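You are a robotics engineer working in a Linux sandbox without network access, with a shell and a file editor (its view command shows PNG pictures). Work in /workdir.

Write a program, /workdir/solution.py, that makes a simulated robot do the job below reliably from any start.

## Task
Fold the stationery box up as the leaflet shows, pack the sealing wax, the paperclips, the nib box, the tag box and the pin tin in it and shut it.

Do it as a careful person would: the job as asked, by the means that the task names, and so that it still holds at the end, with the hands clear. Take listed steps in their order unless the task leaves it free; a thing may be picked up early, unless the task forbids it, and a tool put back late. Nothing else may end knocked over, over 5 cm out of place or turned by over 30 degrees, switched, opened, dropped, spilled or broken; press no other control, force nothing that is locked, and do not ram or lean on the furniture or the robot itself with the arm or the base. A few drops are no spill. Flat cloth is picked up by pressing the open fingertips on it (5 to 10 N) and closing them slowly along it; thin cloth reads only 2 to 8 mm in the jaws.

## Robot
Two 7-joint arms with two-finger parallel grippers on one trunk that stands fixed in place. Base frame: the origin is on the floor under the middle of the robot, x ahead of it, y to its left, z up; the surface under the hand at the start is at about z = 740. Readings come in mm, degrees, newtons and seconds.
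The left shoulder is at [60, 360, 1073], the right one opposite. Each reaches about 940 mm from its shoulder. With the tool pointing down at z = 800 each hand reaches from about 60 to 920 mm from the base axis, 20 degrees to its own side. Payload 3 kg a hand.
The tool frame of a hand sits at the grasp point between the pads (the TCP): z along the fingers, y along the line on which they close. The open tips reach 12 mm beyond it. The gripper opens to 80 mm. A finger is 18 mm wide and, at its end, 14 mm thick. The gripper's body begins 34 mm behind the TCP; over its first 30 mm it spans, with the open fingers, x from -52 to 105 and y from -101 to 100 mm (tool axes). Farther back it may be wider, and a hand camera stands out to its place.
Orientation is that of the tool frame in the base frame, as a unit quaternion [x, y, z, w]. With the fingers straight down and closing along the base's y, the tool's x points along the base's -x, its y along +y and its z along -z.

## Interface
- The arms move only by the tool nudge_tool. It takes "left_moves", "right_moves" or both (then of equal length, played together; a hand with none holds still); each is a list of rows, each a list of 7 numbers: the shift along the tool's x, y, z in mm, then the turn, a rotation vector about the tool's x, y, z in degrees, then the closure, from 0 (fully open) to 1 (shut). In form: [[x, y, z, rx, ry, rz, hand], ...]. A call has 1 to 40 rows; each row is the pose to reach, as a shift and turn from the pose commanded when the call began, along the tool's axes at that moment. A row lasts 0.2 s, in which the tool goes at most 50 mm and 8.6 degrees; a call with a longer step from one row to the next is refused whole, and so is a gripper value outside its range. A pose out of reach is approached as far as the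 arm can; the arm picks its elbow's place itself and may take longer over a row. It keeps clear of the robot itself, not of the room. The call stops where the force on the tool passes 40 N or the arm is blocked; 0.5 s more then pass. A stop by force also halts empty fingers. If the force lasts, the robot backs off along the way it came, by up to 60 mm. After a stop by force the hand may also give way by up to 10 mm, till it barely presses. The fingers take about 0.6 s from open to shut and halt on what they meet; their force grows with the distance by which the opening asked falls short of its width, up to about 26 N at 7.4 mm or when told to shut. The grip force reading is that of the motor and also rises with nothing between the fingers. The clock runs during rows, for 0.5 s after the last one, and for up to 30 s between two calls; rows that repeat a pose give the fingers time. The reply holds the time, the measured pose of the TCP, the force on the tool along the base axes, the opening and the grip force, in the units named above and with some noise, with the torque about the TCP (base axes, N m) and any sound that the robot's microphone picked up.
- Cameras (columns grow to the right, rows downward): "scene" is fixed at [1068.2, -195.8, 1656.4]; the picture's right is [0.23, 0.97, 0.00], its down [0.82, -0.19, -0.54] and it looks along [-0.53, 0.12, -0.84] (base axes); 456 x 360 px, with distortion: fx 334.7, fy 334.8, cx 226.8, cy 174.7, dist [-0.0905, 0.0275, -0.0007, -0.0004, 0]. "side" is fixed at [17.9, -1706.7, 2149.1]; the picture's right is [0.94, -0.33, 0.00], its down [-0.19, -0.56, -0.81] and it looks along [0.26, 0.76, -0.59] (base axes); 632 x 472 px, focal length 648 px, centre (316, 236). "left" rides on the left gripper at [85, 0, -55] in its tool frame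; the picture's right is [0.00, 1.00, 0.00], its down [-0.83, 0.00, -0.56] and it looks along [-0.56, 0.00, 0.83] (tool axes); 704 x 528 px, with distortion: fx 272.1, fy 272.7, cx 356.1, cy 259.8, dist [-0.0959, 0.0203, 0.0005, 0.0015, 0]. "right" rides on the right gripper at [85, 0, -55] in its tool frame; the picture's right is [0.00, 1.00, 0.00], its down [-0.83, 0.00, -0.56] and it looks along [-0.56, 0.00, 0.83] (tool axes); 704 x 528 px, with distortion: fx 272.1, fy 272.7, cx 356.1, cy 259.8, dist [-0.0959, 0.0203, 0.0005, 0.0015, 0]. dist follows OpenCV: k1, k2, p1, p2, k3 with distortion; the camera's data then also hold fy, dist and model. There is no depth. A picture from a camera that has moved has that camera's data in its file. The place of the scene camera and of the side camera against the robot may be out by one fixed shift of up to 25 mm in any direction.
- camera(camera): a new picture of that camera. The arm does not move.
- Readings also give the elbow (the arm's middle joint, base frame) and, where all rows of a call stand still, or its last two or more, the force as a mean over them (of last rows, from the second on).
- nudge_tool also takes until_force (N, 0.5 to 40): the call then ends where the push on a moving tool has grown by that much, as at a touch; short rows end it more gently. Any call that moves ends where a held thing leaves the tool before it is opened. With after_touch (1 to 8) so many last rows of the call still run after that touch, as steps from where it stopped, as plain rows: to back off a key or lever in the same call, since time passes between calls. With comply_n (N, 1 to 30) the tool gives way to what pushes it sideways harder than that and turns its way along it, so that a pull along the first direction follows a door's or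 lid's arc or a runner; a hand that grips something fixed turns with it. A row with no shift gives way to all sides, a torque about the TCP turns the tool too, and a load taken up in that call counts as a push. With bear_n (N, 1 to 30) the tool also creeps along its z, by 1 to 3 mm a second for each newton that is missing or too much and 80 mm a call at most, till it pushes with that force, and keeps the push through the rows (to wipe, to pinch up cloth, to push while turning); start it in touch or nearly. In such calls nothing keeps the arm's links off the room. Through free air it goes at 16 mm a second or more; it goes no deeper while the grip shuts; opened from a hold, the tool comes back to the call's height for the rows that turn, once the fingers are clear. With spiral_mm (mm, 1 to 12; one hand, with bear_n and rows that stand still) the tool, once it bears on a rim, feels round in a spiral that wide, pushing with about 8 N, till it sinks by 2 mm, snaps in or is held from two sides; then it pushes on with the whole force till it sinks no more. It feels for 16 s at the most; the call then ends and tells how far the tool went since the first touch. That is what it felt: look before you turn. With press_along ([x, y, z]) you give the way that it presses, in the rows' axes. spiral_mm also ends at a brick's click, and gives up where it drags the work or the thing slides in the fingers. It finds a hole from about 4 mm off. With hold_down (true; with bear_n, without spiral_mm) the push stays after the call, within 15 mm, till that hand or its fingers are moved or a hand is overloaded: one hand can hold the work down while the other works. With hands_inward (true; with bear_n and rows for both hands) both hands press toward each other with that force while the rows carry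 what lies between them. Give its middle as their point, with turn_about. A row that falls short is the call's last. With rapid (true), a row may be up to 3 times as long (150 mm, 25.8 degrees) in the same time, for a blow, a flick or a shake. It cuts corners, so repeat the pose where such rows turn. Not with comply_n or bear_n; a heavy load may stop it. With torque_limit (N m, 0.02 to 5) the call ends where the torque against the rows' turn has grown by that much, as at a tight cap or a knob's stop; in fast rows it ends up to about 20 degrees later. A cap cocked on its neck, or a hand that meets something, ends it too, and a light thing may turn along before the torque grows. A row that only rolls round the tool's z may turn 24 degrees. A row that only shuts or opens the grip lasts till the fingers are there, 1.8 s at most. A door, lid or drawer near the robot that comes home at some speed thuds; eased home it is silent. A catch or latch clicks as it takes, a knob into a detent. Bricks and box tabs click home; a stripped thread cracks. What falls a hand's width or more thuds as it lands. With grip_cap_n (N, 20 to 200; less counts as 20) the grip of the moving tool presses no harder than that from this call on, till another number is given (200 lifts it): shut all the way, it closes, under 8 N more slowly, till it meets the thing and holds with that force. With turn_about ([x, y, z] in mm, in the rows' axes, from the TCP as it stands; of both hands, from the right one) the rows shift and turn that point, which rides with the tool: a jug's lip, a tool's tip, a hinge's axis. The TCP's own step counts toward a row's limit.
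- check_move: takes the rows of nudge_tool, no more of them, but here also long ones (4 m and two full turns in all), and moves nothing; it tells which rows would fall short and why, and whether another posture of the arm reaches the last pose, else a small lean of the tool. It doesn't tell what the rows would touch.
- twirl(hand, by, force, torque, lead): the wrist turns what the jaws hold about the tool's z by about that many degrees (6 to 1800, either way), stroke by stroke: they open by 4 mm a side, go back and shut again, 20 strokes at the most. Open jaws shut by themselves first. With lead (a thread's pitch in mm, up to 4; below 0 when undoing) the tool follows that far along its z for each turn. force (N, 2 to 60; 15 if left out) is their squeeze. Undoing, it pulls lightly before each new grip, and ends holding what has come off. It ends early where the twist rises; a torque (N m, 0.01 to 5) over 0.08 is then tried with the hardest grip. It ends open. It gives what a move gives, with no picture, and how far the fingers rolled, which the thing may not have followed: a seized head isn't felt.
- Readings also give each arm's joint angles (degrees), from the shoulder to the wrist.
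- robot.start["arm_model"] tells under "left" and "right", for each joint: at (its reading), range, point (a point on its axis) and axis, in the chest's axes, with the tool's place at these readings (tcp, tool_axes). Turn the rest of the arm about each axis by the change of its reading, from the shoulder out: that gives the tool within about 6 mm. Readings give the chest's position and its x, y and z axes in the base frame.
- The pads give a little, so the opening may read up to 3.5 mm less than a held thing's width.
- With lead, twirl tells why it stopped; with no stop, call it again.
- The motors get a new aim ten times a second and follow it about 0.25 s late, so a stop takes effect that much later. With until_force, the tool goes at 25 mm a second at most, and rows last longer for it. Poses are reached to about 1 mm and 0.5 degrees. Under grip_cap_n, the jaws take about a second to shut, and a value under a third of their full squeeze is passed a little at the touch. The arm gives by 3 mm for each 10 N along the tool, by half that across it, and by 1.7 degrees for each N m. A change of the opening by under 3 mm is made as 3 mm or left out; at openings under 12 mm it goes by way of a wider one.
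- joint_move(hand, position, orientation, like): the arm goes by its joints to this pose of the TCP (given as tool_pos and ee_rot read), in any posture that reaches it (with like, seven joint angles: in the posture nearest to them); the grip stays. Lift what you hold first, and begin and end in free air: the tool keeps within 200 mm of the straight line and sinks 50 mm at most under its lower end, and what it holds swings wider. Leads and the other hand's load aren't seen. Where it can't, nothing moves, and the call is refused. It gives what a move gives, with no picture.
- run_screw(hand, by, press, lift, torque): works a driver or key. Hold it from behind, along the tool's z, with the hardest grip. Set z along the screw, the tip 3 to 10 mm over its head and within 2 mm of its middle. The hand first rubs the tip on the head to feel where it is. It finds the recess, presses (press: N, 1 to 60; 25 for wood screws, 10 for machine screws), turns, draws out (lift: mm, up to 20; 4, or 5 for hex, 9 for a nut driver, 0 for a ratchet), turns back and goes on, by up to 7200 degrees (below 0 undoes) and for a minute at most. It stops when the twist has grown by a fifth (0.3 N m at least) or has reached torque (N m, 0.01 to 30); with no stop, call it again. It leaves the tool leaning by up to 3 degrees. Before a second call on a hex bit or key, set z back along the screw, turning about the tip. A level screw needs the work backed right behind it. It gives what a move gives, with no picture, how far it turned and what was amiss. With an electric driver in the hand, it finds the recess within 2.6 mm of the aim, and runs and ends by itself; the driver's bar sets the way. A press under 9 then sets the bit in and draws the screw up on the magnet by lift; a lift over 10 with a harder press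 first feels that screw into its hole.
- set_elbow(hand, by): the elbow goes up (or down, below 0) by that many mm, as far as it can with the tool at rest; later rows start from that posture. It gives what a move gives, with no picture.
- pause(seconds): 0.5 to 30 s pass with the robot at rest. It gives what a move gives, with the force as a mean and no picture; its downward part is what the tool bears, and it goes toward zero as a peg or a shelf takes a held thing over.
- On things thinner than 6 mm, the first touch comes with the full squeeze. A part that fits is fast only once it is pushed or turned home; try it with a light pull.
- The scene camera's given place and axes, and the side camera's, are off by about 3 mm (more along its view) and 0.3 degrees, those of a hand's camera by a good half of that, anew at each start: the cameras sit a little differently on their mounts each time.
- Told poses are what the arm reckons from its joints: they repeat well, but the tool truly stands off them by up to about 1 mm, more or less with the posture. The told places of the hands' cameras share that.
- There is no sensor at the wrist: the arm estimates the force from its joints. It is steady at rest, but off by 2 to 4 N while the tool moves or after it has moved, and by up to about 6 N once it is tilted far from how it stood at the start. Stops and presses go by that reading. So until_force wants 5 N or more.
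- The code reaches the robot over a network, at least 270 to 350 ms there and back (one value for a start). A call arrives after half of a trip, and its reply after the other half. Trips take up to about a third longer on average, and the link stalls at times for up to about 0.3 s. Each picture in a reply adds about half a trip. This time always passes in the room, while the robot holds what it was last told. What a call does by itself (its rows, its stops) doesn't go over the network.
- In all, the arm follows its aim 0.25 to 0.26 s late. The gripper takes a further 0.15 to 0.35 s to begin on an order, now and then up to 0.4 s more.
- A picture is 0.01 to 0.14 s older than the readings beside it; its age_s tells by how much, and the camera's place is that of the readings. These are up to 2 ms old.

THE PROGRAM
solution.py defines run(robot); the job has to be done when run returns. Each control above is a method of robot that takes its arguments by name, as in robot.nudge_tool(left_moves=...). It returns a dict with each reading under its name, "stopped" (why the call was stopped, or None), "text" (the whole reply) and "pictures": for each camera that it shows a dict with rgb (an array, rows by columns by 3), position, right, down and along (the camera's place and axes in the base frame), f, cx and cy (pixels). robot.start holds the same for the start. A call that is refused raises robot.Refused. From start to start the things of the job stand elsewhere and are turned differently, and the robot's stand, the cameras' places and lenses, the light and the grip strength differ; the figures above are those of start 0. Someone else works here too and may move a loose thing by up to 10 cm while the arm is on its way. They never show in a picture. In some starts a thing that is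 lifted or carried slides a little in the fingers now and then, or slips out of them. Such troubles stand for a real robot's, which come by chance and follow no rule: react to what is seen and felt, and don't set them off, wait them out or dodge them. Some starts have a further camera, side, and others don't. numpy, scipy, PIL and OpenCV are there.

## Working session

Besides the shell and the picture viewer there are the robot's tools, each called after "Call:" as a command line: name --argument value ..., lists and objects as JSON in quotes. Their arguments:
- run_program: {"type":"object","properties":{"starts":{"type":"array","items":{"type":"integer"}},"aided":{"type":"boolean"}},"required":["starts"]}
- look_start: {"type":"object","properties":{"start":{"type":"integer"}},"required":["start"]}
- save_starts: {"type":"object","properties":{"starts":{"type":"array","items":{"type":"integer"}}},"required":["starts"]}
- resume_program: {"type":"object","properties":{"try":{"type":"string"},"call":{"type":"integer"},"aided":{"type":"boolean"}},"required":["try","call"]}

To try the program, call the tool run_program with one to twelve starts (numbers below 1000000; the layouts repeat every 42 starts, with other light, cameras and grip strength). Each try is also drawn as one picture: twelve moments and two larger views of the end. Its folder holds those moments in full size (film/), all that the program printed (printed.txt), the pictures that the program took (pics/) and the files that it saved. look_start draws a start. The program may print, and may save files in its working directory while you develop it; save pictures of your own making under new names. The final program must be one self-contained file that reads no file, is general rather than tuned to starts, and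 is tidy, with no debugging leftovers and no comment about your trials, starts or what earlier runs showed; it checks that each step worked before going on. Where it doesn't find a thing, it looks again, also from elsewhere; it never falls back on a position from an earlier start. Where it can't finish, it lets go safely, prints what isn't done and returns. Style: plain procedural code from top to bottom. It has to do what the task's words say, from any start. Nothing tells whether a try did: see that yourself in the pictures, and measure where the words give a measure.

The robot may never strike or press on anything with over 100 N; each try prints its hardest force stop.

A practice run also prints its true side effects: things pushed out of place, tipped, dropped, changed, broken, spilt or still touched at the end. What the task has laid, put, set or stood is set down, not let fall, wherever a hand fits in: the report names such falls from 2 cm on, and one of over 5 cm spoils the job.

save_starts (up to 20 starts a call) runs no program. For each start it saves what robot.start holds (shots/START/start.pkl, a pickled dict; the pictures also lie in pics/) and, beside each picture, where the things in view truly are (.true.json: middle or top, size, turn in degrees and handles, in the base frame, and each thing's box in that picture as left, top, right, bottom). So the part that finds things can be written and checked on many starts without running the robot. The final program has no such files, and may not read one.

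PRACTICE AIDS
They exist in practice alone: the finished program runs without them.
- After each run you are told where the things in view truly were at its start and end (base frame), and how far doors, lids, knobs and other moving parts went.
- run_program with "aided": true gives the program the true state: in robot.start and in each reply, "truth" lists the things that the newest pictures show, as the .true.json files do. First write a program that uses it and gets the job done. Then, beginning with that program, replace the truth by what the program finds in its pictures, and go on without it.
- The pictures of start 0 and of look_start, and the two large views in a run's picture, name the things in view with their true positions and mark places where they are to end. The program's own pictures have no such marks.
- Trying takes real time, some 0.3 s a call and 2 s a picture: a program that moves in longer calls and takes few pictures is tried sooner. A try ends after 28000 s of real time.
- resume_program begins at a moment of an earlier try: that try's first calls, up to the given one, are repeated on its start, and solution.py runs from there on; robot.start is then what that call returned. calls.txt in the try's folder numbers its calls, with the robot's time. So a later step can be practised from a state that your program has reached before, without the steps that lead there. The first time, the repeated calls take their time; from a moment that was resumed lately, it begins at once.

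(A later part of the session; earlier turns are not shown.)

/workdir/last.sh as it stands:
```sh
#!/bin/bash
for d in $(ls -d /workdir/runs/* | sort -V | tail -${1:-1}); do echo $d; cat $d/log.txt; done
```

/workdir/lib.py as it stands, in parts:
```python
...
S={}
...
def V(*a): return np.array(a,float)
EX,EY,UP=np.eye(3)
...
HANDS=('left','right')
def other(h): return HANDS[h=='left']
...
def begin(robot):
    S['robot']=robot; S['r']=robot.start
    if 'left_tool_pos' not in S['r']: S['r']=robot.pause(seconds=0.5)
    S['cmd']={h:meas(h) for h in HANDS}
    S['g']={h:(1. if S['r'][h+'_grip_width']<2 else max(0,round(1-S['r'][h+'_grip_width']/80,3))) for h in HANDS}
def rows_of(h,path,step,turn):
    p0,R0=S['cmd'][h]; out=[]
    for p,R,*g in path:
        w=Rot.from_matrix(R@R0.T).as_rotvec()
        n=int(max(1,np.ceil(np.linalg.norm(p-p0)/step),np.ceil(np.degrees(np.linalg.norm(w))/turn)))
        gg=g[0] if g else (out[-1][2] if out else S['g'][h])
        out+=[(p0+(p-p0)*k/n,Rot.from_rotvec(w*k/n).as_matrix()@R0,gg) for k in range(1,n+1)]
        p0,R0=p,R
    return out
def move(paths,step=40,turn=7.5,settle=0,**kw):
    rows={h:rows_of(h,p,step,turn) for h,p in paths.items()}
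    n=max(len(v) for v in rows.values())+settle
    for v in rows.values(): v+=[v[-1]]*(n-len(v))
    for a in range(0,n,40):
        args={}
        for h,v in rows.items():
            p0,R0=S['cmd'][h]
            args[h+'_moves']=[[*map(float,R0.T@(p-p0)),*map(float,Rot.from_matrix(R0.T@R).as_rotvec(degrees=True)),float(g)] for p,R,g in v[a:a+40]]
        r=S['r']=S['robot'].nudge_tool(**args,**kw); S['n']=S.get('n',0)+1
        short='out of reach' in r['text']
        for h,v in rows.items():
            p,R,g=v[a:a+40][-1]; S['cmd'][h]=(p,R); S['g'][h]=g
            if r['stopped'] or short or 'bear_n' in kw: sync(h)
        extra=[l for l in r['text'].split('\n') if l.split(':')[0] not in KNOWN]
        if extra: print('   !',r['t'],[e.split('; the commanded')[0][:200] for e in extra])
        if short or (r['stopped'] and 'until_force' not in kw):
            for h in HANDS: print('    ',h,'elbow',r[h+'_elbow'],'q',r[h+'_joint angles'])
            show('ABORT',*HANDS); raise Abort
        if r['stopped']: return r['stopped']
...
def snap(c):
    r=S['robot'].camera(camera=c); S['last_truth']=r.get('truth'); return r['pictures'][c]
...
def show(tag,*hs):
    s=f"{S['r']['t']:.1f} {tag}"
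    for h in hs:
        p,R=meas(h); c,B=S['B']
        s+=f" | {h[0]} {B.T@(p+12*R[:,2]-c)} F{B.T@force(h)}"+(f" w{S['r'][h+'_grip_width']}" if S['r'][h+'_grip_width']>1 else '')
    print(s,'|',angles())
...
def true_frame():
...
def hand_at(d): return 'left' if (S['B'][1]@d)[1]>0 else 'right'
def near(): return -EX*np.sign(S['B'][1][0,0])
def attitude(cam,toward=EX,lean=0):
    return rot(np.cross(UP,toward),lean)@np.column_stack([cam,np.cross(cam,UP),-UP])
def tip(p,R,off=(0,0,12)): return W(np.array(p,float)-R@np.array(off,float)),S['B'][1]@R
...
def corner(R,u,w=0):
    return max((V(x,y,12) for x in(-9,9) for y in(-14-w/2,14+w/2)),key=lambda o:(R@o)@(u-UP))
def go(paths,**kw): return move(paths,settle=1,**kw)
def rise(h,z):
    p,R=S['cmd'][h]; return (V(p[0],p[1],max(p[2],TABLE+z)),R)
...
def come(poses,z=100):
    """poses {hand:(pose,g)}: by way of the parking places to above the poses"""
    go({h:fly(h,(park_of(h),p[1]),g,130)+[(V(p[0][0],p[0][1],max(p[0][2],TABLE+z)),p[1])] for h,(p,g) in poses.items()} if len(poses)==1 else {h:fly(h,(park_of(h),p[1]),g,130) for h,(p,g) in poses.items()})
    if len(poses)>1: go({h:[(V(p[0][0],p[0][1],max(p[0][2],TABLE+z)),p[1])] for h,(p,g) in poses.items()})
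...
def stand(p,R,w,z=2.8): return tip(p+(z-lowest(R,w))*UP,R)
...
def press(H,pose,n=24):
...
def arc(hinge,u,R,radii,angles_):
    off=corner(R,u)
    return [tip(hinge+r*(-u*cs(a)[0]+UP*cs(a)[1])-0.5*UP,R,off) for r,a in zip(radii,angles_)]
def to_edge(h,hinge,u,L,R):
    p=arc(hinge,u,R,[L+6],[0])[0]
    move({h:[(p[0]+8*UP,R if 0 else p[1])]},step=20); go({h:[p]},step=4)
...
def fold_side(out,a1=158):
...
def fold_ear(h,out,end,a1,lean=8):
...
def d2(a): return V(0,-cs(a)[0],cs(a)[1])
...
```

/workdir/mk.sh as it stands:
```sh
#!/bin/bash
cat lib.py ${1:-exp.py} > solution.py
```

```bash
cd /workdir && ./last.sh
```

```text
/workdir/runs/048_start0
248.6 up | r [0.3 -77.9 12.3] F[1.8 -1.7 5.0] w9.0 | @563,-39,-11 fw=91 iw=121 lbe=73 lfe=90 rbe=73 rfe=90 wt=58
251.1 open | r [0.1 -78.2 12.4] F[0.3 0.1 -0.4] w14.7 | @562,-42,-11 fw=90 iw=119 lbe=73 lfe=90 rbe=73 rfe=90 wt=52
252.6 z 10 | r [-0.2 -77.7 8.7] F[0.4 -0.6 5.0] w15.0 | @562,-41,-11 fw=90 iw=120 lbe=73 lfe=90 rbe=73 rfe=90 wt=52
254.0 z 7 | r [0.0 -77.5 8.7] F[-2.8 -2.1 11.0] w15.0 | @562,-41,-11 fw=90 iw=120 lbe=73 lfe=90 rbe=73 rfe=90 wt=52
255.4 z 5 | r [0.1 -77.3 8.6] F[-1.7 -3.0 15.0] w15.4 | @562,-41,-11 fw=90 iw=119 lbe=73 lfe=90 rbe=73 rfe=90 wt=52
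256.7 z 3 | r [0.3 -77.1 8.4] F[-3.5 -4.0 19.2] w15.7 | @562,-41,-11 fw=90 iw=117 lbe=73 lfe=90 rbe=73 rfe=90 wt=54
259.3 closed | r [0.8 -77.2 8.1] F[1.0 -2.1 17.2] w9.0 | @563,-38,-11 fw=90 iw=120 lbe=73 lfe=90 rbe=73 rfe=90 wt=60
260.9 z 0 | r [0.8 -77.1 8.0] F[-0.9 -4.4 22.2] w9.0 | @563,-38,-11 fw=90 iw=119 lbe=73 lfe=90 rbe=73 rfe=90 wt=60
262.8 z 8 | r [0.7 -77.2 8.0] F[3.5 0.2 7.4] w9.0 | @563,-38,-11 fw=90 iw=119 lbe=73 lfe=90 rbe=73 rfe=90 wt=61
265.3 open | r [0.9 -76.8 8.4] F[1.9 0.9 2.6] w16.6 | @562,-41,-11 fw=90 iw=116 lbe=73 lfe=90 rbe=73 rfe=90 wt=54
266.9 up | r [-1.2 -78.0 16.0] F[1.5 -1.4 -1.1] w17.0 | @561,-42,-12,tilt1 fw=90 iw=116 lbe=73 lfe=90 rbe=73 rfe=90 wt=53
269.0 open | r [-1.1 -78.0 16.0] F[1.5 -1.5 -0.6] w40.3 | @559,-50,-11 fw=83 iw=96 lbe=72 lfe=89 rbe=73 rfe=89 wt=39
272.1 up | r [-1.3 -76.0 114.5] F[2.4 3.3 -5.4] w44.2 | @557,-61,-12,tilt21 bw=1 fw=73 iw=93 l=12 lfe=88 rfe=88 wt=30
   seen right @557,-61,-12,tilt21 bw=1 fw=73 iw=93 l=12 lfe=88 rfe=88 wt=30
   seen left @557,-61,-12,tilt21 bw=1 fw=73 iw=93 l=12 lfp=8 rbe=73 wt=30
   seen scene @557,-61,-11,tilt22 bw=1 fw=73 iw=93 l=12 lfp=8 rfe=88 wt=30
```

```bash
cd /workdir
python3 - <<'E'
s=open('lib.py').read()
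s=s.replace("""        out+=[(p0+(p-p0)*k/n,Rot.from_rotvec(w*k/n).as_matrix()@R0,gg) for k in range(1,n+1)]""","""        ks=np.arange(1,n+1)/n
        if step>=15 and np.linalg.norm(p-p0)>20: ks=np.sin(np.arange(1,n+3)/(n+2)*np.pi/2)*.5+.5*np.minimum(1,np.arange(1,n+3)/(n+.5))
        out+=[(p0+(p-p0)*k,Rot.from_rotvec(w*k).as_matrix()@R0,gg) for k in ks]""")
s=s.replace("def move(paths,step=40,turn=7.5","def move(paths,step=36,turn=6.5")
open('lib.py','w').write(s)
E
cat > exp.py <<'E'
def main(robot):
    begin(robot); true_frame()
    fold_side(near()); fold_side(-near())
    for end in(-EY,EY):
        h=hand_at(end); H=other(h)
        ph=stand(-end*155,attitude(-end,-end,15),72)
        come({H:(ph,0.1),h:(tip(110*end+100*UP,attitude(near())),1)}); press(H,ph,16)
        for out in(near(),-near()):
            snap(h); true_frame(); fold_ear(h,out,end,150 if end[1]<0 else 130,lean=5)
    go({h:[rise(h,130)] for h in HANDS})
    snap('scene'); S['r']=robot.pause(seconds=.5); true_frame()
    h=hand_at(-EY); H=other(h); u=EY
    ph=stand(V(0,50,0),attitude(EY,EY,12),80)
    R=attitude(-EY,near(),12)
    come({H:(ph,0),h:(tip(V(0,-200,20),R),1)}); press(H,ph,20)
    snap(h); true_frame()
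    hinge=V(0,-131,0); L=51.5
    to_edge(h,hinge,u,L,R)
    move({h:arc(hinge+7*u,u,R,[L],[0])},step=3,settle=1); show('push',h)
    for a in range(20,121,20):
        A=np.linspace(a-20,a,4)[1:]
        move({h:[arc(hinge+np.interp(x,[30,90],[7,2])*u,u,R,[L-np.interp(x,[30,90],[0,4])],[x])[0] for x in A]},step=6); show(f'lift {a}',h)
    move({h:arc(hinge,u,R,[L+15],[110])},step=10); show('released')
E
sed -i 's/move({h:path},step=10,settle=2); show(f.ear/move({h:path},step=10,settle=25 if end[1]<0 else 2); show(f'"'"'ear/' lib.py; grep -n "settle=25" lib.py; ./mk.sh
```

```text
175:    move({h:path},step=10,settle=25 if end[1]<0 else 2); show(f'ear {out[0]} {end[1]}',h)
```

Call:
run_program --starts '[0,42,84]' --aided true

```text
start 0: the program ran to its end; ended at 214 s after 78 calls; force stops 0; side effects: vr box is still touched; picture: runs/049_start0/film.png
truly, at the start (base frame, mm): stationery box middle [556.0, -35.0, 741.0], turned -8.0 degrees; sealing wax middle [571.0, -381.0, 749.0], turned -118.0 degrees; stationery box inside top [556.0, -33.0, 743.0], turned -8.0 degrees; paperclips middle [728.0, -227.0, 750.0], turned -100.0 degrees; nib box middle [554.0, 385.0, 749.0], turned 87.0 degrees; tag box middle [782.0, 302.0, 749.0], turned -51.0 degrees; pin tin middle [695.0, -416.0, 750.0], turned -120.0 degrees; stationery box lid middle [586.0, 169.0, 741.0], turned to 0.0 degrees (shut 90.0, open 0.0); stationery box back wall middle [571.0, 70.0, 741.0], turned to -0.0 degrees (shut 90.0, open 0.0); stationery box left lid wing middle [477.0, 188.0, 741.0], turned to 0.0 degrees (shut 90.0, open 0.0); stationery box left back ear middle [452.0, 87.0, 741.0], turned to 0.0 degrees (shut 90.0, open 0.0); stationery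 box inner wall middle [532.0, -193.0, 741.0], turned to 0.0 degrees (shut 90.0, open 0.0); stationery box lid flap middle [599.0, 264.0, 741.0], turned to 0.0 degrees (shut 90.0, open 0.0); stationery box wall top middle [536.0, -166.0, 741.0], turned to -0.0 degrees (shut 90.0, open 0.0); stationery box right lid wing middle [695.0, 156.0, 741.0], turned to 0.0 degrees (shut 90.0, open 0.0); stationery box right back ear middle [690.0, 52.0, 741.0], turned to 0.0 degrees (shut 90.0, open 0.0)
truly, at the end (base frame, mm): stationery box middle [562.0, -35.0, 741.0], turned -10.0 degrees; sealing wax middle [571.0, -381.0, 749.0], turned -118.0 degrees; stationery box inside top [562.0, -33.0, 743.0], turned -10.0 degrees; paperclips middle [708.0, -176.0, 750.0], turned -101.0 degrees; nib box middle [554.0, 385.0, 749.0], turned 87.0 degrees; tag box middle [782.0, 302.0, 749.0], turned -51.0 degrees; pin tin middle [695.0, -416.0, 750.0], turned -120.0 degrees; stationery box back wall middle [579.0, 69.0, 741.0], turned to 0.0 degrees (shut 90.0, open 0.0); stationery box inner wall middle [537.0, -179.0, 768.0], turned to 6.8 degrees (shut 90.0, open 0.0); stationery box wall top middle [540.0, -165.0, 745.0], turned to 51.2 degrees (shut 90.0, open 0.0); stationery box front wall middle [544.0, -139.0, 742.0], turned to 0.6 degrees (shut 90.0, open 0.0); stationery box right back ear middle [650.0, 40.0, 768.0], turned to 67.3 degrees (shut 90.0, open 0.0); stationery box left back ear middle [502.0, 66.0, 768.0], turned to 65.9 degrees (shut 90.0, open 0.0); stationery box right front ear middle [618.0, -126.0, 769.0], turned to 85.2 degrees (shut 90.0, open 0.0); stationery box left front ear middle [479.0, -101.0, 769.0], turned to 88.4 degrees (shut 90.0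, open 0.0); stationery box right side middle [660.0, -51.0, 765.0], turned to 82.7 degrees (shut 90.0, open 0.0)
truly, parts that move: stationery box lid turns from 90 (shut) to 0 (open) degrees: 0 at the start, 0 to 0.1 on the way, 0 at the end; stationery box back wall turns from 90 (shut) to 0 (open) degrees: -0 at the start, -0.1 to -0 on the way, 0 at the end; stationery box left lid wing turns from 90 (shut) to 0 (open) degrees: 0 at the start, 0 to 0 on the way, 0 at the end; stationery box left back ear turns from 90 (shut) to 0 (open) degrees: 0 at the start, -39.9 to 126.7 on the way, 65.9 at the end; stationery box inner wall turns from 90 (shut) to 0 (open) degrees: 0 at the start, 0 to 18.6 on the way, 6.8 at the end; stationery box lid flap turns from 90 (shut) to 0 (open) degrees: 0 at the start, 0 to 0 on the way, 0 at the end; stationery box wall top turns from 90 (shut) to 0 (open) degrees: -0 at the start, -0.1 to 102 on the way, 51.2 at the end; stationery box right lid wing turns from 90 (shut) to 0 (open) degrees: 0 at the start, 0 to 0 on the way, 0 at the end

start 42: the program ran to its end; ended at 205 s after 78 calls; force stops 0; side effects: vr box is still touched; picture: runs/049_start42/film.png
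truly, at the start (base frame, mm): stationery box middle [556.0, -34.0, 741.0], turned -8.0 degrees; sealing wax middle [571.0, -381.0, 749.0], turned -118.0 degrees; stationery box inside top [556.0, -33.0, 743.0], turned -8.0 degrees; paperclips middle [728.0, -227.0, 750.0], turned -100.0 degrees; nib box middle [554.0, 385.0, 749.0], turned 87.0 degrees; tag box middle [782.0, 302.0, 749.0], turned -51.0 degrees; pin tin middle [695.0, -415.0, 750.0], turned -120.0 degrees; stationery box lid middle [585.0, 170.0, 741.0], turned to 0.0 degrees (shut 90.0, open 0.0); stationery box lid flap middle [599.0, 265.0, 741.0], turned to 0.0 degrees (shut 90.0, open 0.0); stationery box left lid wing middle [477.0, 189.0, 741.0], turned to 0.0 degrees (shut 90.0, open 0.0); stationery box right lid wing middle [695.0, 157.0, 741.0], turned to 0.0 degrees (shut 90.0, open 0.0); stationery box back wall middle [571.0, 70.0, 741.0], turned to -0.0 degrees (shut 90.0, open 0.0); stationery box right front ear middle [659.0, -158.0, 741.0], turned to -0.0 degrees (shut 90.0, open 0.0); stationery box inner wall middle [532.0, -193.0, 741.0], turned to 0.0 degrees (shut 90.0, open 0.0); stationery box wall top middle [536.0, -166.0, 741.0], turned to -0.0 degrees (shut 90.0, open 0.0); stationery box left back ear middle [452.0, 87.0, 741.0], turned to 0.0 degrees (shut 90.0, open 0.0)
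truly, at the end (base frame, mm): stationery box middle [562.0, -35.0, 741.0], turned -10.0 degrees; sealing wax middle [571.0, -381.0, 749.0], turned -118.0 degrees; stationery box inside top [562.0, -33.0, 743.0], turned -10.0 degrees; paperclips middle [728.0, -227.0, 750.0], turned -100.0 degrees; nib box middle [554.0, 385.0, 749.0], turned 87.0 degrees; tag box middle [782.0, 302.0, 749.0], turned -51.0 degrees; pin tin middle [695.0, -415.0, 750.0], turned -120.0 degrees; stationery box back wall middle [581.0, 69.0, 741.0], turned to 0.0 degrees (shut 90.0, open 0.0); stationery box inner wall middle [536.0, -179.0, 767.0], turned to 6.2 degrees (shut 90.0, open 0.0); stationery box wall top middle [539.0, -165.0, 745.0], turned to 51.1 degrees (shut 90.0, open 0.0); stationery box front wall middle [543.0, -139.0, 742.0], turned to 0.6 degrees (shut 90.0, open 0.0); stationery box right back ear middle [652.0, 39.0, 769.0], turned to 66.8 degrees (shut 90.0, open 0.0); stationery box left back ear middle [504.0, 66.0, 768.0], turned to 66.7 degrees (shut 90.0, open 0.0); stationery box right front ear middle [618.0, -127.0, 769.0], turned to 84.8 degrees (shut 90.0, open 0.0); stationery box left front ear middle [478.0, -101.0, 769.0], turned to 86.4 degrees (shut 90.0, open 0.0); stationery box right side middle [660.0, -53.0, 765.0], turned to 81.9 degrees (shut 90.0, open 0.0)
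truly, parts that move: stationery box lid turns from 90 (shut) to 0 (open) degrees: 0 at the start, 0 to 0.1 on the way, 0.1 at the end; stationery box lid flap turns from 90 (shut) to 0 (open) degrees: 0 at the start, 0 to 0 on the way, 0 at the end; stationery box left lid wing turns from 90 (shut) to 0 (open) degrees: 0 at the start, 0 to 0 on the way, 0 at the end; stationery box right lid wing turns from 90 (shut) to 0 (open) degrees: 0 at the start, 0 to 0 on the way, 0 at the end; stationery box back wall turns from 90 (shut) to 0 (open) degrees: -0 at the start, -0.1 to -0 on the way, 0 at the end; stationery box right front ear turns from 90 (shut) to 0 (open) degrees: -0 at the start, -36.9 to 145.6 on the way, 84.8 at the end; stationery box inner wall turns from 90 (shut) to 0 (open) degrees: 0 at the start, 0 to 18 on the way, 6.2 at the end; stationery box wall top turns from 90 (shut) to 0 (open) degrees: -0 at the start, -0.1 to 102.7 on the way, 51.1 at the end

start 84: the program ran to its end; ended at 205 s after 78 calls; force stops 0; side effects: vr box is still touched; picture: runs/049_start84/film.png
truly, at the start (base frame, mm): stationery box middle [556.0, -35.0, 741.0], turned -8.0 degrees; sealing wax middle [571.0, -381.0, 749.0], turned -118.0 degrees; stationery box inside top [556.0, -33.0, 743.0], turned -8.0 degrees; paperclips middle [728.0, -227.0, 750.0], turned -100.0 degrees; nib box middle [554.0, 385.0, 749.0], turned 87.0 degrees; tag box middle [782.0, 302.0, 749.0], turned -51.0 degrees; pin tin middle [695.0, -416.0, 750.0], turned -120.0 degrees; stationery box left lid wing middle [477.0, 188.0, 741.0], turned to 0.0 degrees (shut 90.0, open 0.0); stationery box lid middle [586.0, 169.0, 741.0], turned to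 0.0 degrees (shut 90.0, open 0.0); stationery box inner wall middle [532.0, -193.0, 741.0], turned to 0.0 degrees (shut 90.0, open 0.0); stationery box left back ear middle [452.0, 87.0, 741.0], turned to 0.0 degrees (shut 90.0, open 0.0); stationery box wall top middle [536.0, -166.0, 741.0], turned to -0.0 degrees (shut 90.0, open 0.0); stationery box back wall middle [571.0, 70.0, 741.0], turned to -0.0 degrees (shut 90.0, open 0.0); stationery box lid flap middle [599.0, 264.0, 741.0], turned to 0.0 degrees (shut 90.0, open 0.0); stationery box front wall middle [540.0, -139.0, 741.0], turned to -0.0 degrees (shut 90.0, open 0.0); stationery box left front ear middle [421.0, -124.0, 741.0], turned to -0.0 degrees (shut 90.0, open 0.0)
truly, at the end (base frame, mm): stationery box middle [564.0, -36.0, 741.0], turned -10.0 degrees; sealing wax middle [571.0, -381.0, 749.0], turned -118.0 degrees; stationery box inside top [564.0, -34.0, 743.0], turned -10.0 degrees; paperclips middle [728.0, -227.0, 750.0], turned -100.0 degrees; nib box middle [554.0, 385.0, 749.0], turned 87.0 degrees; tag box middle [782.0, 302.0, 749.0], turned -51.0 degrees; pin tin middle [695.0, -416.0, 750.0], turned -120.0 degrees; stationery box back wall middle [583.0, 68.0, 742.0], turned to 0.0 degrees (shut 90.0, open 0.0); stationery box inner wall middle [538.0, -180.0, 767.0], turned to 3.4 degrees (shut 90.0, open 0.0); stationery box wall top middle [540.0, -166.0, 745.0], turned to 52.7 degrees (shut 90.0, open 0.0); stationery box front wall middle [545.0, -140.0, 742.0], turned to 0.4 degrees (shut 90.0, open 0.0); stationery box right back ear middle [655.0, 38.0, 770.0], turned to 65.8 degrees (shut 90.0, open 0.0); stationery box left back ear middle [506.0, 66.0, 768.0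], turned to 64.9 degrees (shut 90.0, open 0.0); stationery box right front ear middle [621.0, -128.0, 771.0], turned to 85.0 degrees (shut 90.0, open 0.0); stationery box left front ear middle [480.0, -102.0, 769.0], turned to 86.4 degrees (shut 90.0, open 0.0); stationery box right side middle [663.0, -54.0, 765.0], turned to 79.3 degrees (shut 90.0, open 0.0)
truly, parts that move: stationery box left lid wing turns from 90 (shut) to 0 (open) degrees: 0 at the start, 0 to 0 on the way, 0 at the end; stationery box lid turns from 90 (shut) to 0 (open) degrees: 0 at the start, 0 to 0.1 on the way, 0.1 at the end; stationery box inner wall turns from 90 (shut) to 0 (open) degrees: 0 at the start, 0 to 15.4 on the way, 3.4 at the end; stationery box left back ear turns from 90 (shut) to 0 (open) degrees: 0 at the start, -40 to 124.8 on the way, 64.9 at the end; stationery box wall top turns from 90 (shut) to 0 (open) degrees: -0 at the start, -0.1 to 104.8 on the way, 52.7 at the end; stationery box back wall turns from 90 (shut) to 0 (open) degrees: -0 at the start, -0.1 to -0 on the way, 0 at the end; stationery box lid flap turns from 90 (shut) to 0 (open) degrees: 0 at the start, 0 to 0 on the way, 0 at the end; stationery box front wall turns from 90 (shut) to 0 (open) degrees: -0 at the start, -0 to 4.1 on the way, 0.4 at the end
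```

```bash
cd /workdir && ./last.sh 3 | grep -v "hold \|push"
```

```text
/workdir/runs/049_start0
22.7 lift | l [-141.1 47.6 28.6] F[-7.9 3.5 -0.7] | @559,-35,-9 ls=31
24.1 released | @559,-35,-9 ls=10
40.9 swing 158 | l [-69.6 46.2 22.8] F[-8.8 1.0 13.1] | @561,-35,-9 lbe=-40 lfe=-44 ls=150
43.7 released | @561,-35,-9 lbe=-20 lfe=-22 ls=88
68.4 lift | r [141.7 -49.3 32.1] F[10.8 -3.2 -0.7] | @559,-37,-10 lbe=-20 ls=88 rs=36
69.9 released | @559,-37,-10 lbe=-20 ls=88 rs=13
87.6 swing 158 | r [72.0 -46.8 24.2] F[9.1 0.4 10.2] | @559,-37,-10 lbe=-20 ls=88 rbe=-39 rfe=-36 rs=149
90.5 released | @559,-37,-10 lbe=-20 ls=88 rbe=-19 rfe=-18 rs=88
120.4 ear -1.0 -1.0 | r [-73.1 -65.5 15.3] F[3.5 -1.1 -0.5] | @560,-37,-10 lbe=-20 lfe=151 ls=83 rbe=-19
123.4 released | @560,-37,-10 lbe=-20 lfe=88 rbe=-19
138.4 ear 1.0 -1.0 | r [71.8 -66.0 15.3] F[1.6 -0.5 -1.8] | @560,-37,-10 lbe=-20 rbe=-19 rfe=146 rs=83
141.3 released | @560,-37,-10 lbe=-20 rbe=-19 rfe=85
163.2 ear -1.0 1.0 | l [-65.4 74.4 15.9] F[-0.1 2.3 1.3] | @560,-36,-10 lbe=127 lfe=88 ls=83 rfe=85
166.0 released | @560,-36,-10 lbe=66 lfe=88 rfe=85
175.7 ear 1.0 1.0 | l [65.5 74.2 15.5] F[-0.6 2.9 0.0] | @560,-36,-10 lfe=88 rbe=128 rfe=85 rs=83
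178.7 released | @560,-36,-10 lfe=88 rbe=67 rfe=85
205.0 lift 20 | r [13.2 -186.3 18.7] F[2.5 -11.8 0.2] | @561,-35,-10 fw=3 iw=6 lbe=66 ls=83 rbe=67 rfe=85 rs=83 wt=6
206.4 lift 40 | r [13.3 -177.2 35.6] F[0.1 -13.5 4.1] | @561,-35,-10 fw=3 iw=15 lbe=66 ls=83 rbe=67 rfe=85 rs=83 wt=18
208.0 lift 60 | r [13.0 -162.7 47.3] F[0.2 -8.5 7.6] | @561,-35,-10 iw=18 lbe=66 ls=83 rbe=67 rfe=85 rs=83 wt=41
209.4 lift 80 | r [12.9 -146.0 53.9] F[-1.0 -6.0 10.1] | @561,-35,-10 iw=19 lbe=66 lfe=88 rbe=67 rfe=85 rs=83 wt=61
210.9 lift 100 | r [12.9 -128.2 54.6] F[-1.2 -2.7 12.3] | @561,-35,-10 iw=19 lbe=66 lfe=88 rbe=67 rfe=85 rs=83 wt=81
212.4 lift 120 | r [12.8 -110.3 49.3] F[-3.6 2.5 12.3] | @561,-35,-10 iw=18 lbe=66 lfe=88 rbe=67 rfe=85 rs=83 wt=102
213.9 released | @562,-35,-10 fw=1 iw=7 lbe=66 lfe=88 rbe=67 rfe=85 rs=83 wt=51
/workdir/runs/049_start42
22.0 lift | l [-140.6 47.1 28.6] F[-7.5 1.3 -1.5] | @560,-35,-10 ls=29
23.2 released | @560,-35,-10 ls=8
39.7 swing 158 | l [-69.5 46.4 23.0] F[-9.5 1.8 11.2] | @561,-35,-10 lbe=-41 lfe=-46 ls=151
42.5 released | @561,-35,-10 lbe=-21 lfe=-23 ls=89
66.0 lift | r [141.2 -49.5 31.5] F[6.5 -3.6 0.3] | @559,-36,-11 lbe=-21 ls=89 rs=34
67.4 released | @559,-37,-11 lbe=-21 ls=89 rs=12
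83.9 swing 158 | r [70.6 -46.6 25.1] F[5.0 -1.3 11.8] | @559,-37,-11 lbe=-21 ls=89 rbe=-39 rfe=-37 rs=149
86.7 released | @559,-37,-11 lbe=-21 ls=89 rbe=-18 rfe=-18 rs=88
115.1 ear -1.0 -1.0 | r [-72.9 -66.8 15.5] F[2.0 0.6 0.6] | @559,-37,-11 lbe=-21 lfe=148 ls=83 rbe=-18
117.9 released | @559,-37,-11 lbe=-21 lfe=86 rbe=-18
132.7 ear 1.0 -1.0 | r [71.7 -66.3 15.2] F[-2.1 0.4 1.4] | @559,-37,-11 rbe=-18 rfe=146 rs=83
135.5 released | @559,-37,-11 lbe=-21 rbe=-18 rfe=85
156.8 ear -1.0 1.0 | l [-65.2 74.1 16.3] F[0.6 0.5 0.2] | @559,-37,-11 lbe=128 lfe=86 ls=83 rfe=85
159.6 released | @559,-37,-11 lbe=67 lfe=86 rfe=85
168.9 ear 1.0 1.0 | l [65.4 74.2 15.6] F[-0.6 2.2 -0.4] | @559,-37,-11 lfe=86 rbe=129 rfe=85 rs=83
171.8 released | @559,-37,-11 lfe=86 rbe=67 rfe=85
196.3 lift 20 | r [12.7 -186.0 18.9] F[-1.1 -9.1 1.4] | @562,-35,-10 fw=4 iw=5 lbe=67 ls=83 rbe=67 rfe=85 rs=82 wt=5
197.7 lift 40 | r [13.0 -177.8 35.3] F[-1.4 -11.3 4.9] | @562,-35,-10 fw=4 iw=15 lbe=67 ls=83 rbe=67 rfe=85 rs=82 wt=16
199.1 lift 60 | r [12.8 -163.1 47.0] F[-1.1 -7.6 7.0] | @562,-35,-10 iw=18 lbe=67 ls=83 rbe=67 rfe=85 rs=82 wt=41
200.6 lift 80 | r [12.8 -146.8 53.6] F[-3.2 -4.3 9.5] | @562,-35,-10 iw=18 lbe=67 lfe=86 rbe=67 rfe=85 rs=82 wt=61
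202.0 lift 100 | r [12.8 -128.4 54.7] F[-3.2 -1.4 13.3] | @562,-35,-10 iw=18 lbe=67 lfe=86 rbe=67 rfe=85 rs=82 wt=82
203.4 lift 120 | r [12.4 -110.1 49.3] F[-3.3 5.1 13.0] | @562,-35,-10 iw=18 lbe=67 lfe=86 rbe=67 rfe=85 rs=82 wt=103
204.8 released | @562,-35,-10 fw=1 iw=6 lbe=67 lfe=86 rbe=67 rfe=85 rs=82 wt=51
/workdir/runs/049_start84
21.8 lift | l [-140.9 47.4 28.3] F[-8.0 1.7 -1.9] | @561,-36,-9 ls=29
23.0 released | @561,-36,-9 ls=9
39.5 swing 158 | l [-69.4 46.6 22.7] F[-8.8 -1.4 14.0] | @563,-36,-10 lbe=-40 lfe=-44 ls=151
42.3 released | @563,-36,-10 lbe=-20 lfe=-22 ls=88
65.7 lift | r [141.1 -49.8 32.0] F[8.5 -3.2 1.9] | @561,-37,-11 lbe=-20 ls=88 rs=36
66.9 released | @561,-37,-11 lbe=-20 ls=88 rs=13
83.8 swing 158 | r [70.2 -46.7 24.9] F[3.6 0.1 11.9] | @561,-38,-11 lbe=-20 ls=88 rbe=-39 rfe=-37 rs=149
86.7 released | @561,-38,-11 lbe=-20 ls=88 rbe=-19 rfe=-18 rs=88
114.7 ear -1.0 -1.0 | r [-72.8 -66.3 15.5] F[-0.1 -1.7 -1.3] | @561,-38,-11 lfe=148 ls=84 rbe=-19
117.5 released | @561,-38,-11 lfe=86 rbe=-19
132.1 ear 1.0 -1.0 | r [71.7 -66.0 15.4] F[-0.3 -0.3 0.7] | @561,-38,-11 rbe=-19 rfe=146 rs=82
134.9 released | @561,-38,-11 rbe=-19 rfe=85
156.2 ear -1.0 1.0 | l [-65.3 74.5 15.7] F[-0.8 3.3 0.2] | @561,-37,-11 lbe=125 lfe=86 ls=83 rfe=85
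159.0 released | @561,-37,-11 lbe=65 lfe=86 rfe=85
168.3 ear 1.0 1.0 | l [65.3 73.9 15.7] F[-1.2 1.5 2.5] | @561,-37,-11 lfe=86 rbe=127 rfe=85 rs=81
171.1 released | @561,-37,-11 lfe=86 rbe=66 rfe=85
195.9 lift 20 | r [13.2 -186.2 19.6] F[-2.8 -12.3 1.7] | @563,-36,-10 fw=4 iw=5 lbe=65 ls=83 rbe=66 rfe=85 rs=79 wt=6
197.3 lift 40 | r [13.5 -177.9 35.4] F[-2.4 -13.8 4.2] | @564,-36,-10 fw=4 iw=15 lbe=65 ls=83 rbe=66 rfe=85 rs=79 wt=16
198.8 lift 60 | r [13.4 -163.2 46.9] F[-0.3 -8.4 4.3] | @564,-36,-10 iw=15 lbe=65 ls=83 rbe=66 rfe=85 rs=79 wt=43
200.2 lift 80 | r [13.2 -146.8 53.6] F[-2.4 -6.8 9.3] | @564,-36,-10 iw=15 lbe=65 lfe=86 rbe=66 rfe=85 rs=79 wt=63
201.7 lift 100 | r [12.9 -128.7 54.7] F[-3.8 -2.7 12.3] | @564,-36,-10 iw=15 lbe=65 lfe=86 rbe=66 rfe=85 rs=79 wt=84
203.1 lift 120 | r [13.0 -110.5 49.3] F[-3.2 2.1 12.1] | @564,-36,-10 iw=15 lbe=65 lfe=86 rbe=66 rfe=85 rs=79 wt=105
204.6 released | @564,-36,-10 iw=3 lbe=65 lfe=86 rbe=66 rfe=85 rs=79 wt=53
```

```bash
cd /workdir
cp exp.py exp_049.py; cat > exp.py <<'E'
def on_inner(fw,bend,r):
    return V(0,-81.5,1.4)+48.2*d2(fw)+6.7*d2(fw+min(90,.85*bend))+r*d2(fw+bend)+1.4*d2(fw+bend-90)
def main(robot):
    begin(robot); true_frame()
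    h=hand_at(-EY); H=other(h); u=EY
    R=attitude(-EY,-EY,22); hinge=V(0,-81.5,0)
    move({h:[rise(h,90),tip(V(0,-185,70),R),tip(V(0,-185,12),R)]})
    move({h:arc(hinge,u,R,[58],[1])},step=8); show('at',h)
    move({h:arc(hinge,u,R,[46],[1])},step=3); show('push',h)
    for a in(15,30,50,70,88):
        move({h:arc(hinge,u,R,[46],[a])},step=5); show(f'{a}',h)
    S['r']=robot.pause(seconds=4)
    move({h:arc(hinge,u,R,[46,50,70],[65,45,45])},step=10); show('released',h)
    R=attitude(near()); s=np.sign(R[1,1])
    ph=stand(EY*155,attitude(EY,EY,15),72)
    def lead(fw,b,r,w): return (*tip(on_inner(fw,b,r),R,V(0,s*(w/2+14*(b<=92)),12)),1-w/80)
    come({H:(ph,0.1),h:(tip(V(0,-150,110),R),.25)}); press(H,ph,16)
    snap(h); true_frame()
    move({h:[lead(52,45,43,60)]},step=15)
    for a in((60,65,43,60),(75,75,43,60),(88,92,44,60),(88,110,33,55),(88,130,35,45),(88,150,38,32),(88,165,40,22)):
        move({h:[lead(*a)]},step=5); show(f'{a}',h)
    go({H:[(ph[0]+10*UP,ph[1])]})
    move({h:[(*tip(V(0,-78,10),R),1)]},step=3,settle=8); show('closed',h)
    for z in(5,2,-1):
        move({h:[tip(V(0,-78,z),R)]},step=2,settle=1); show(f'z {z}',h)
    move({h:[tip(V(0,-78,8),R)]},step=2,settle=1)
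    move({h:[(*tip(V(0,-78,8),R),.8)]},settle=3); show('open',h)
E
./mk.sh
```

```text
(no output)
```

Call:
resume_program --try "049_start0" --call 78 --aided true

```text
start 0: the program ran to its end; ended at 219 s after 2 calls; force stops 1, the hardest at 40 N; side effects: vr box is still touched; picture: runs/050_start0/film.png
truly, at the start (base frame, mm): stationery box middle [556.0, -35.0, 741.0], turned -8.0 degrees; sealing wax middle [571.0, -381.0, 749.0], turned -118.0 degrees; stationery box inside top [556.0, -33.0, 743.0], turned -8.0 degrees; paperclips middle [728.0, -227.0, 750.0], turned -100.0 degrees; nib box middle [554.0, 385.0, 749.0], turned 87.0 degrees; tag box middle [782.0, 302.0, 749.0], turned -51.0 degrees; pin tin middle [695.0, -416.0, 750.0], turned -120.0 degrees; stationery box lid middle [586.0, 169.0, 741.0], turned to 0.0 degrees (shut 90.0, open 0.0); stationery box back wall middle [571.0, 70.0, 741.0], turned to -0.0 degrees (shut 90.0, open 0.0); stationery box left lid wing middle [477.0, 188.0, 741.0], turned to 0.0 degrees (shut 90.0, open 0.0); stationery box left back ear middle [452.0, 87.0, 741.0], turned to 0.0 degrees (shut 90.0, open 0.0); stationery box inner wall middle [532.0, -193.0, 741.0], turned to 0.0 degrees (shut 90.0, open 0.0); stationery box lid flap middle [599.0, 264.0, 741.0], turned to 0.0 degrees (shut 90.0, open 0.0); stationery box wall top middle [536.0, -166.0, 741.0], turned to -0.0 degrees (shut 90.0, open 0.0); stationery box right lid wing middle [695.0, 156.0, 741.0], turned to 0.0 degrees (shut 90.0, open 0.0); stationery box right back ear middle [690.0, 52.0, 741.0], turned to 0.0 degrees (shut 90.0, open 0.0)
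truly, at the end (base frame, mm): stationery box middle [561.0, -35.0, 741.0], turned -10.0 degrees; sealing wax middle [571.0, -381.0, 749.0], turned -118.0 degrees; stationery box inside top [562.0, -33.0, 743.0], turned -10.0 degrees; paperclips middle [708.0, -176.0, 750.0], turned -101.0 degrees; nib box middle [554.0, 385.0, 749.0], turned 87.0 degrees; tag box middle [782.0, 302.0, 749.0], turned -51.0 degrees; pin tin middle [695.0, -416.0, 750.0], turned -120.0 degrees; stationery box inner wall middle [537.0, -179.0, 768.0], turned to 6.8 degrees (shut 90.0, open 0.0); stationery box wall top middle [539.0, -165.0, 745.0], turned to 51.2 degrees (shut 90.0, open 0.0); stationery box back wall middle [579.0, 69.0, 741.0], turned to 0.0 degrees (shut 90.0, open 0.0); stationery box front wall middle [544.0, -139.0, 742.0], turned to 0.6 degrees (shut 90.0, open 0.0); stationery box right back ear middle [650.0, 40.0, 768.0], turned to 67.3 degrees (shut 90.0, open 0.0); stationery box left back ear middle [502.0, 66.0, 768.0], turned to 65.8 degrees (shut 90.0, open 0.0); stationery box left front ear middle [479.0, -101.0, 769.0], turned to 88.4 degrees (shut 90.0, open 0.0); stationery box right side middle [660.0, -52.0, 765.0], turned to 82.7 degrees (shut 90.0, open 0.0); stationery box left side middle [463.0, -18.0, 765.0], turned to 82.6 degrees (shut 90.0, open 0.0)
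truly, parts that move: stationery box lid turns from 90 (shut) to 0 (open) degrees: 0 at the start, 0 to 0.1 on the way, 0 at the end; stationery box back wall turns from 90 (shut) to 0 (open) degrees: -0 at the start, -0.1 to -0 on the way, 0 at the end; stationery box left lid wing turns from 90 (shut) to 0 (open) degrees: 0 at the start, 0 to 0 on the way, 0 at the end; stationery box left back ear turns from 90 (shut) to 0 (open) degrees: 0 at the start, -39.9 to 126.7 on the way, 65.8 at the end; stationery box inner wall turns from 90 (shut) to 0 (open) degrees: 0 at the start, 0 to 18.6 on the way, 6.8 at the end; stationery box lid flap turns from 90 (shut) to 0 (open) degrees: 0 at the start, 0 to 0 on the way, 0 at the end; stationery box wall top turns from 90 (shut) to 0 (open) degrees: -0 at the start, -0.1 to 102 on the way, 51.2 at the end; stationery box right lid wing turns from 90 (shut) to 0 (open) degrees: 0 at the start, 0 to 0 on the way, 0 at the end
```

```bash
cd /workdir && ./last.sh
```

```text
/workdir/runs/050_start0
   ! 218.8 ['stopped in row 5 (right hand): the force on the tool passed its limit at 40 N (the readings are from after the stop)']
     left elbow [318.2, 275.0, 1254.0] q [12.4, 42.5, 19.6, 113.1, -4.9, 22.8, -69.0]
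     right elbow [299.9, -406.2, 1289.0] q [-22.3, 36.0, 35.6, 140.0, 14.5, 3.0, -88.4]
218.8 ABORT | l [0.6 49.1 4.6] F[-0.6 0.1 1.0] w79.4 | r [-6.8 -164.3 3.9] F[1.3 0.7 -0.6] | @561,-35,-10 fw=1 iw=7 lbe=66 lfe=88 ls=83 rbe=67 rs=83 wt=51
```

```bash
cd /workdir && sed -i 's/arc(hinge,u,R,\[58\],\[1\])/arc(hinge,u,R,[64],[8])/; s/arc(hinge,u,R,\[46\],\[1\])/arc(hinge,u,R,[48],[11])/; s/for a in(15,30,50,70,88)/for a in(20,35,50,70,88)/' exp.py && ./mk.sh
```

```text
(no output)
```

Call:
resume_program --try "049_start0" --call 78 --aided true

```text
start 0: the program ran to its end; ended at 263 s after 23 calls; force stops 1, the hardest at 60 N; side effects: vr box inner is still touched; vr box lid is still touched; picture: runs/051_start0/film.png
truly, at the start (base frame, mm): stationery box middle [556.0, -35.0, 741.0], turned -8.0 degrees; sealing wax middle [571.0, -381.0, 749.0], turned -118.0 degrees; stationery box inside top [556.0, -33.0, 743.0], turned -8.0 degrees; paperclips middle [728.0, -227.0, 750.0], turned -100.0 degrees; nib box middle [554.0, 385.0, 749.0], turned 87.0 degrees; tag box middle [782.0, 302.0, 749.0], turned -51.0 degrees; pin tin middle [695.0, -416.0, 750.0], turned -120.0 degrees; stationery box lid middle [586.0, 169.0, 741.0], turned to 0.0 degrees (shut 90.0, open 0.0); stationery box back wall middle [571.0, 70.0, 741.0], turned to -0.0 degrees (shut 90.0, open 0.0); stationery box left lid wing middle [477.0, 188.0, 741.0], turned to 0.0 degrees (shut 90.0, open 0.0); stationery box left back ear middle [452.0, 87.0, 741.0], turned to 0.0 degrees (shut 90.0, open 0.0); stationery box inner wall middle [532.0, -193.0, 741.0], turned to 0.0 degrees (shut 90.0, open 0.0); stationery box lid flap middle [599.0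, 264.0, 741.0], turned to 0.0 degrees (shut 90.0, open 0.0); stationery box wall top middle [536.0, -166.0, 741.0], turned to -0.0 degrees (shut 90.0, open 0.0); stationery box right lid wing middle [695.0, 156.0, 741.0], turned to 0.0 degrees (shut 90.0, open 0.0); stationery box right back ear middle [690.0, 52.0, 741.0], turned to 0.0 degrees (shut 90.0, open 0.0)
truly, at the end (base frame, mm): stationery box middle [565.0, -24.0, 742.0], turned -10.0 degrees; sealing wax middle [571.0, -381.0, 749.0], turned -118.0 degrees; stationery box inside top [565.0, -22.0, 743.0], turned -10.0 degrees; paperclips middle [708.0, -176.0, 750.0], turned -101.0 degrees; nib box middle [554.0, 385.0, 749.0], turned 87.0 degrees; tag box middle [782.0, 302.0, 749.0], turned -51.0 degrees; pin tin middle [695.0, -416.0, 750.0], turned -120.0 degrees; stationery box inner wall middle [548.0, -124.0, 787.0], turned to 10.9 degrees (shut 90.0, open 0.0); stationery box front wall middle [548.0, -125.0, 754.0], turned to 30.1 degrees (shut 90.0, open 0.0); stationery box wall top middle [545.0, -143.0, 768.0], turned to 96.1 degrees (shut 90.0, open 0.0); stationery box back wall middle [582.0, 80.0, 742.0], turned to -0.1 degrees (shut 90.0, open 0.0); stationery box lid middle [599.0, 180.0, 741.0], turned to 0.1 degrees (shut 90.0, open 0.0); stationery box right front ear middle [618.0, -115.0, 766.0], turned to 85.4 degrees (shut 90.0, open 0.0); stationery box left front ear middle [484.0, -91.0, 767.0], turned to 88.6 degrees (shut 90.0, open 0.0); stationery box left back ear middle [507.0, 76.0, 766.0], turned to 65.7 degrees (shut 90.0, open 0.0); stationery box right back ear middle [651.0, 52.0, 766.0], turned to 67.2 degrees (shut 90.0, open 0.0)
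truly, parts that move: stationery box lid turns from 90 (shut) to 0 (open) degrees: 0 at the start, 0 to 0.1 on the way, 0.1 at the end; stationery box back wall turns from 90 (shut) to 0 (open) degrees: -0 at the start, -0.1 to -0 on the way, -0.1 at the end; stationery box left lid wing turns from 90 (shut) to 0 (open) degrees: 0 at the start, 0 to 0.1 on the way, 0.1 at the end; stationery box left back ear turns from 90 (shut) to 0 (open) degrees: 0 at the start, 0 to 65.9 on the way, 65.7 at the end; stationery box inner wall turns from 90 (shut) to 0 (open) degrees: 0 at the start, 0 to 12.4 on the way, 10.9 at the end; stationery box lid flap turns from 90 (shut) to 0 (open) degrees: 0 at the start, 0 to 0 on the way, 0 at the end; stationery box wall top turns from 90 (shut) to 0 (open) degrees: -0 at the start, -0 to 112.2 on the way, 96.1 at the end; stationery box right lid wing turns from 90 (shut) to 0 (open) degrees: 0 at the start, 0 to 0.1 on the way, 0.1 at the end
```

```bash
cd /workdir && ./last.sh
```

```text
/workdir/runs/051_start0
218.8 at | r [-13.3 -153.3 4.9] F[2.6 0.0 -1.6] | @562,-35,-10 fw=1 iw=7 lbe=66 lfe=88 ls=83 rbe=67 rs=83 wt=52
220.9 push | r [-13.1 -142.8 6.7] F[0.2 -15.0 5.5] | @562,-35,-10 iw=5 lbe=66 lfe=88 rbe=67 rfe=85 rs=83 wt=66
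222.2 20 | r [-12.1 -139.9 11.0] F[2.2 -17.0 -0.4] | @563,-33,-9 fw=5 iw=1 lbe=66 lfe=88 rbe=67 rfe=85 rs=83 wt=68
223.7 35 | r [-12.2 -131.4 22.8] F[2.2 -11.7 -0.6] | @563,-33,-9 fw=21 iw=6 lbe=66 lfe=88 rbe=67 rfe=85 rs=83 wt=83
225.2 50 | r [-12.0 -123.2 33.3] F[1.4 -11.2 3.6] | @563,-33,-9 fw=36 iw=6 lbe=66 lfe=88 rbe=67 rfe=85 rs=83 wt=87
226.9 70 | r [-11.2 -108.1 43.7] F[2.4 -9.6 10.3] | @563,-33,-9 fw=57 iw=6 lbe=66 lfe=88 rbe=67 rfe=85 rs=83 wt=92
228.4 88 | r [-11.4 -93.3 49.1] F[0.7 -6.8 16.3] | @563,-33,-9 fw=76 iw=6 lbe=66 lfe=97 rbe=67 rfe=96 rs=83 wt=83
235.4 released | r [-13.7 -139.6 45.2] F[3.0 0.0 -1.5] | @563,-33,-10 fw=36 iw=6 lbe=66 lfe=88 rbe=67 rfe=85 rs=83 wt=52
249.4 hold 3 | l [-1.6 153.8 4.9] F[-10.6 1.8 31.1] w72.6 | @562,-34,-10 fw=36 iw=6 lbe=66 rbe=67 wt=52
253.8 (60, 65, 43, 60) | r [0.4 -122.5 85.4] F[2.5 -1.4 -0.2] w60.2 | @562,-34,-10 fw=36 iw=6 lbe=66 lfe=88 rbe=67 rfe=85 wt=52
256.1 (75, 75, 43, 60) | r [0.1 -96.2 74.7] F[1.2 -0.3 1.3] w60.2 | @562,-34,-10 fw=36 iw=6 lbe=66 lfe=88 rbe=67 rfe=85 wt=52
258.2 (88, 92, 44, 60) | r [0.1 -76.6 53.8] F[2.3 -1.8 3.9] w60.5 | @562,-34,-10 fw=40 iw=9 lbe=66 lfe=88 rbe=67 rfe=85 wt=75
259.8 (88, 110, 33, 55) | r [0.3 -73.0 43.7] F[0.6 -3.7 7.7] w56.3 | @562,-34,-10 fw=36 iw=12 lbe=66 lfe=89 rbe=67 rfe=87 wt=102
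261.3 (88, 130, 35, 45) | r [0.6 -73.6 42.0] F[-8.2 -13.5 31.9] w48.0 | @562,-34,-10 fw=39 iw=6 lbe=66 lfe=97 rbe=67 rfe=95 wt=112
   ! 262.6 ['stopped in row 3 (right hand): the force on the tool passed its limit at 60 N (the readings are from after the stop)']
     left elbow [320.1, 332.9, 1268.9] q [-1.1, 39.4, 22.5, 120.3, 2.4, 20.7, -85.4]
     right elbow [273.8, -284.0, 1308.0] q [15.8, 29.6, 10.6, 124.5, -15.2, 28.5, 48.4]
262.6 ABORT | l [-0.1 153.6 5.1] F[0.5 2.2 4.5] w72.3 | r [1.9 -75.7 39.8] F[1.0 -1.6 0.3] w48.3 | @565,-24,-10 fw=29 iw=11 lbe=66 lfe=89 rbe=67 rfe=86 wt=97
```

```bash
cd /workdir
tail -7 runs/049_start0/calls.txt; cat > exp.py <<'E'
def on_inner(fw,bend,r):
    wt=min(88,bend-15)
    return V(0,-81.5,1.4)+48.2*d2(fw)+6.7*d2(fw+wt)+r*d2(fw+bend)+1.4*d2(fw+bend-90)
def main(robot):
    begin(robot); true_frame()
    h=hand_at(-EY); H=other(h); u=EY
    R=attitude(-EY,near(),12); off=corner(R,u)
    for fw,b in((0,60),(15,60),(30,60),(45,60),(60,60),(75,62),(85,65),(85,80),(85,95),(85,110),(85,125),(85,140)):
        move({h:[tip(on_inner(fw,b,45)-4*d2(fw),R,off)]},step=5); show(f'{fw} {b}',h)
    S['r']=robot.pause(seconds=4); show('dwell',h)
    move({h:[tip(on_inner(80,b,45),R,off) for b in(110,80)]+[tip(V(0,-70,110),R)]},step=10); show('released',h)
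E
./mk.sh
```

```text
72 205.0 s nudge_tool
73 206.4 s nudge_tool
74 208.0 s nudge_tool
75 209.4 s nudge_tool
76 210.9 s nudge_tool
77 212.4 s nudge_tool
78 213.9 s nudge_tool
```

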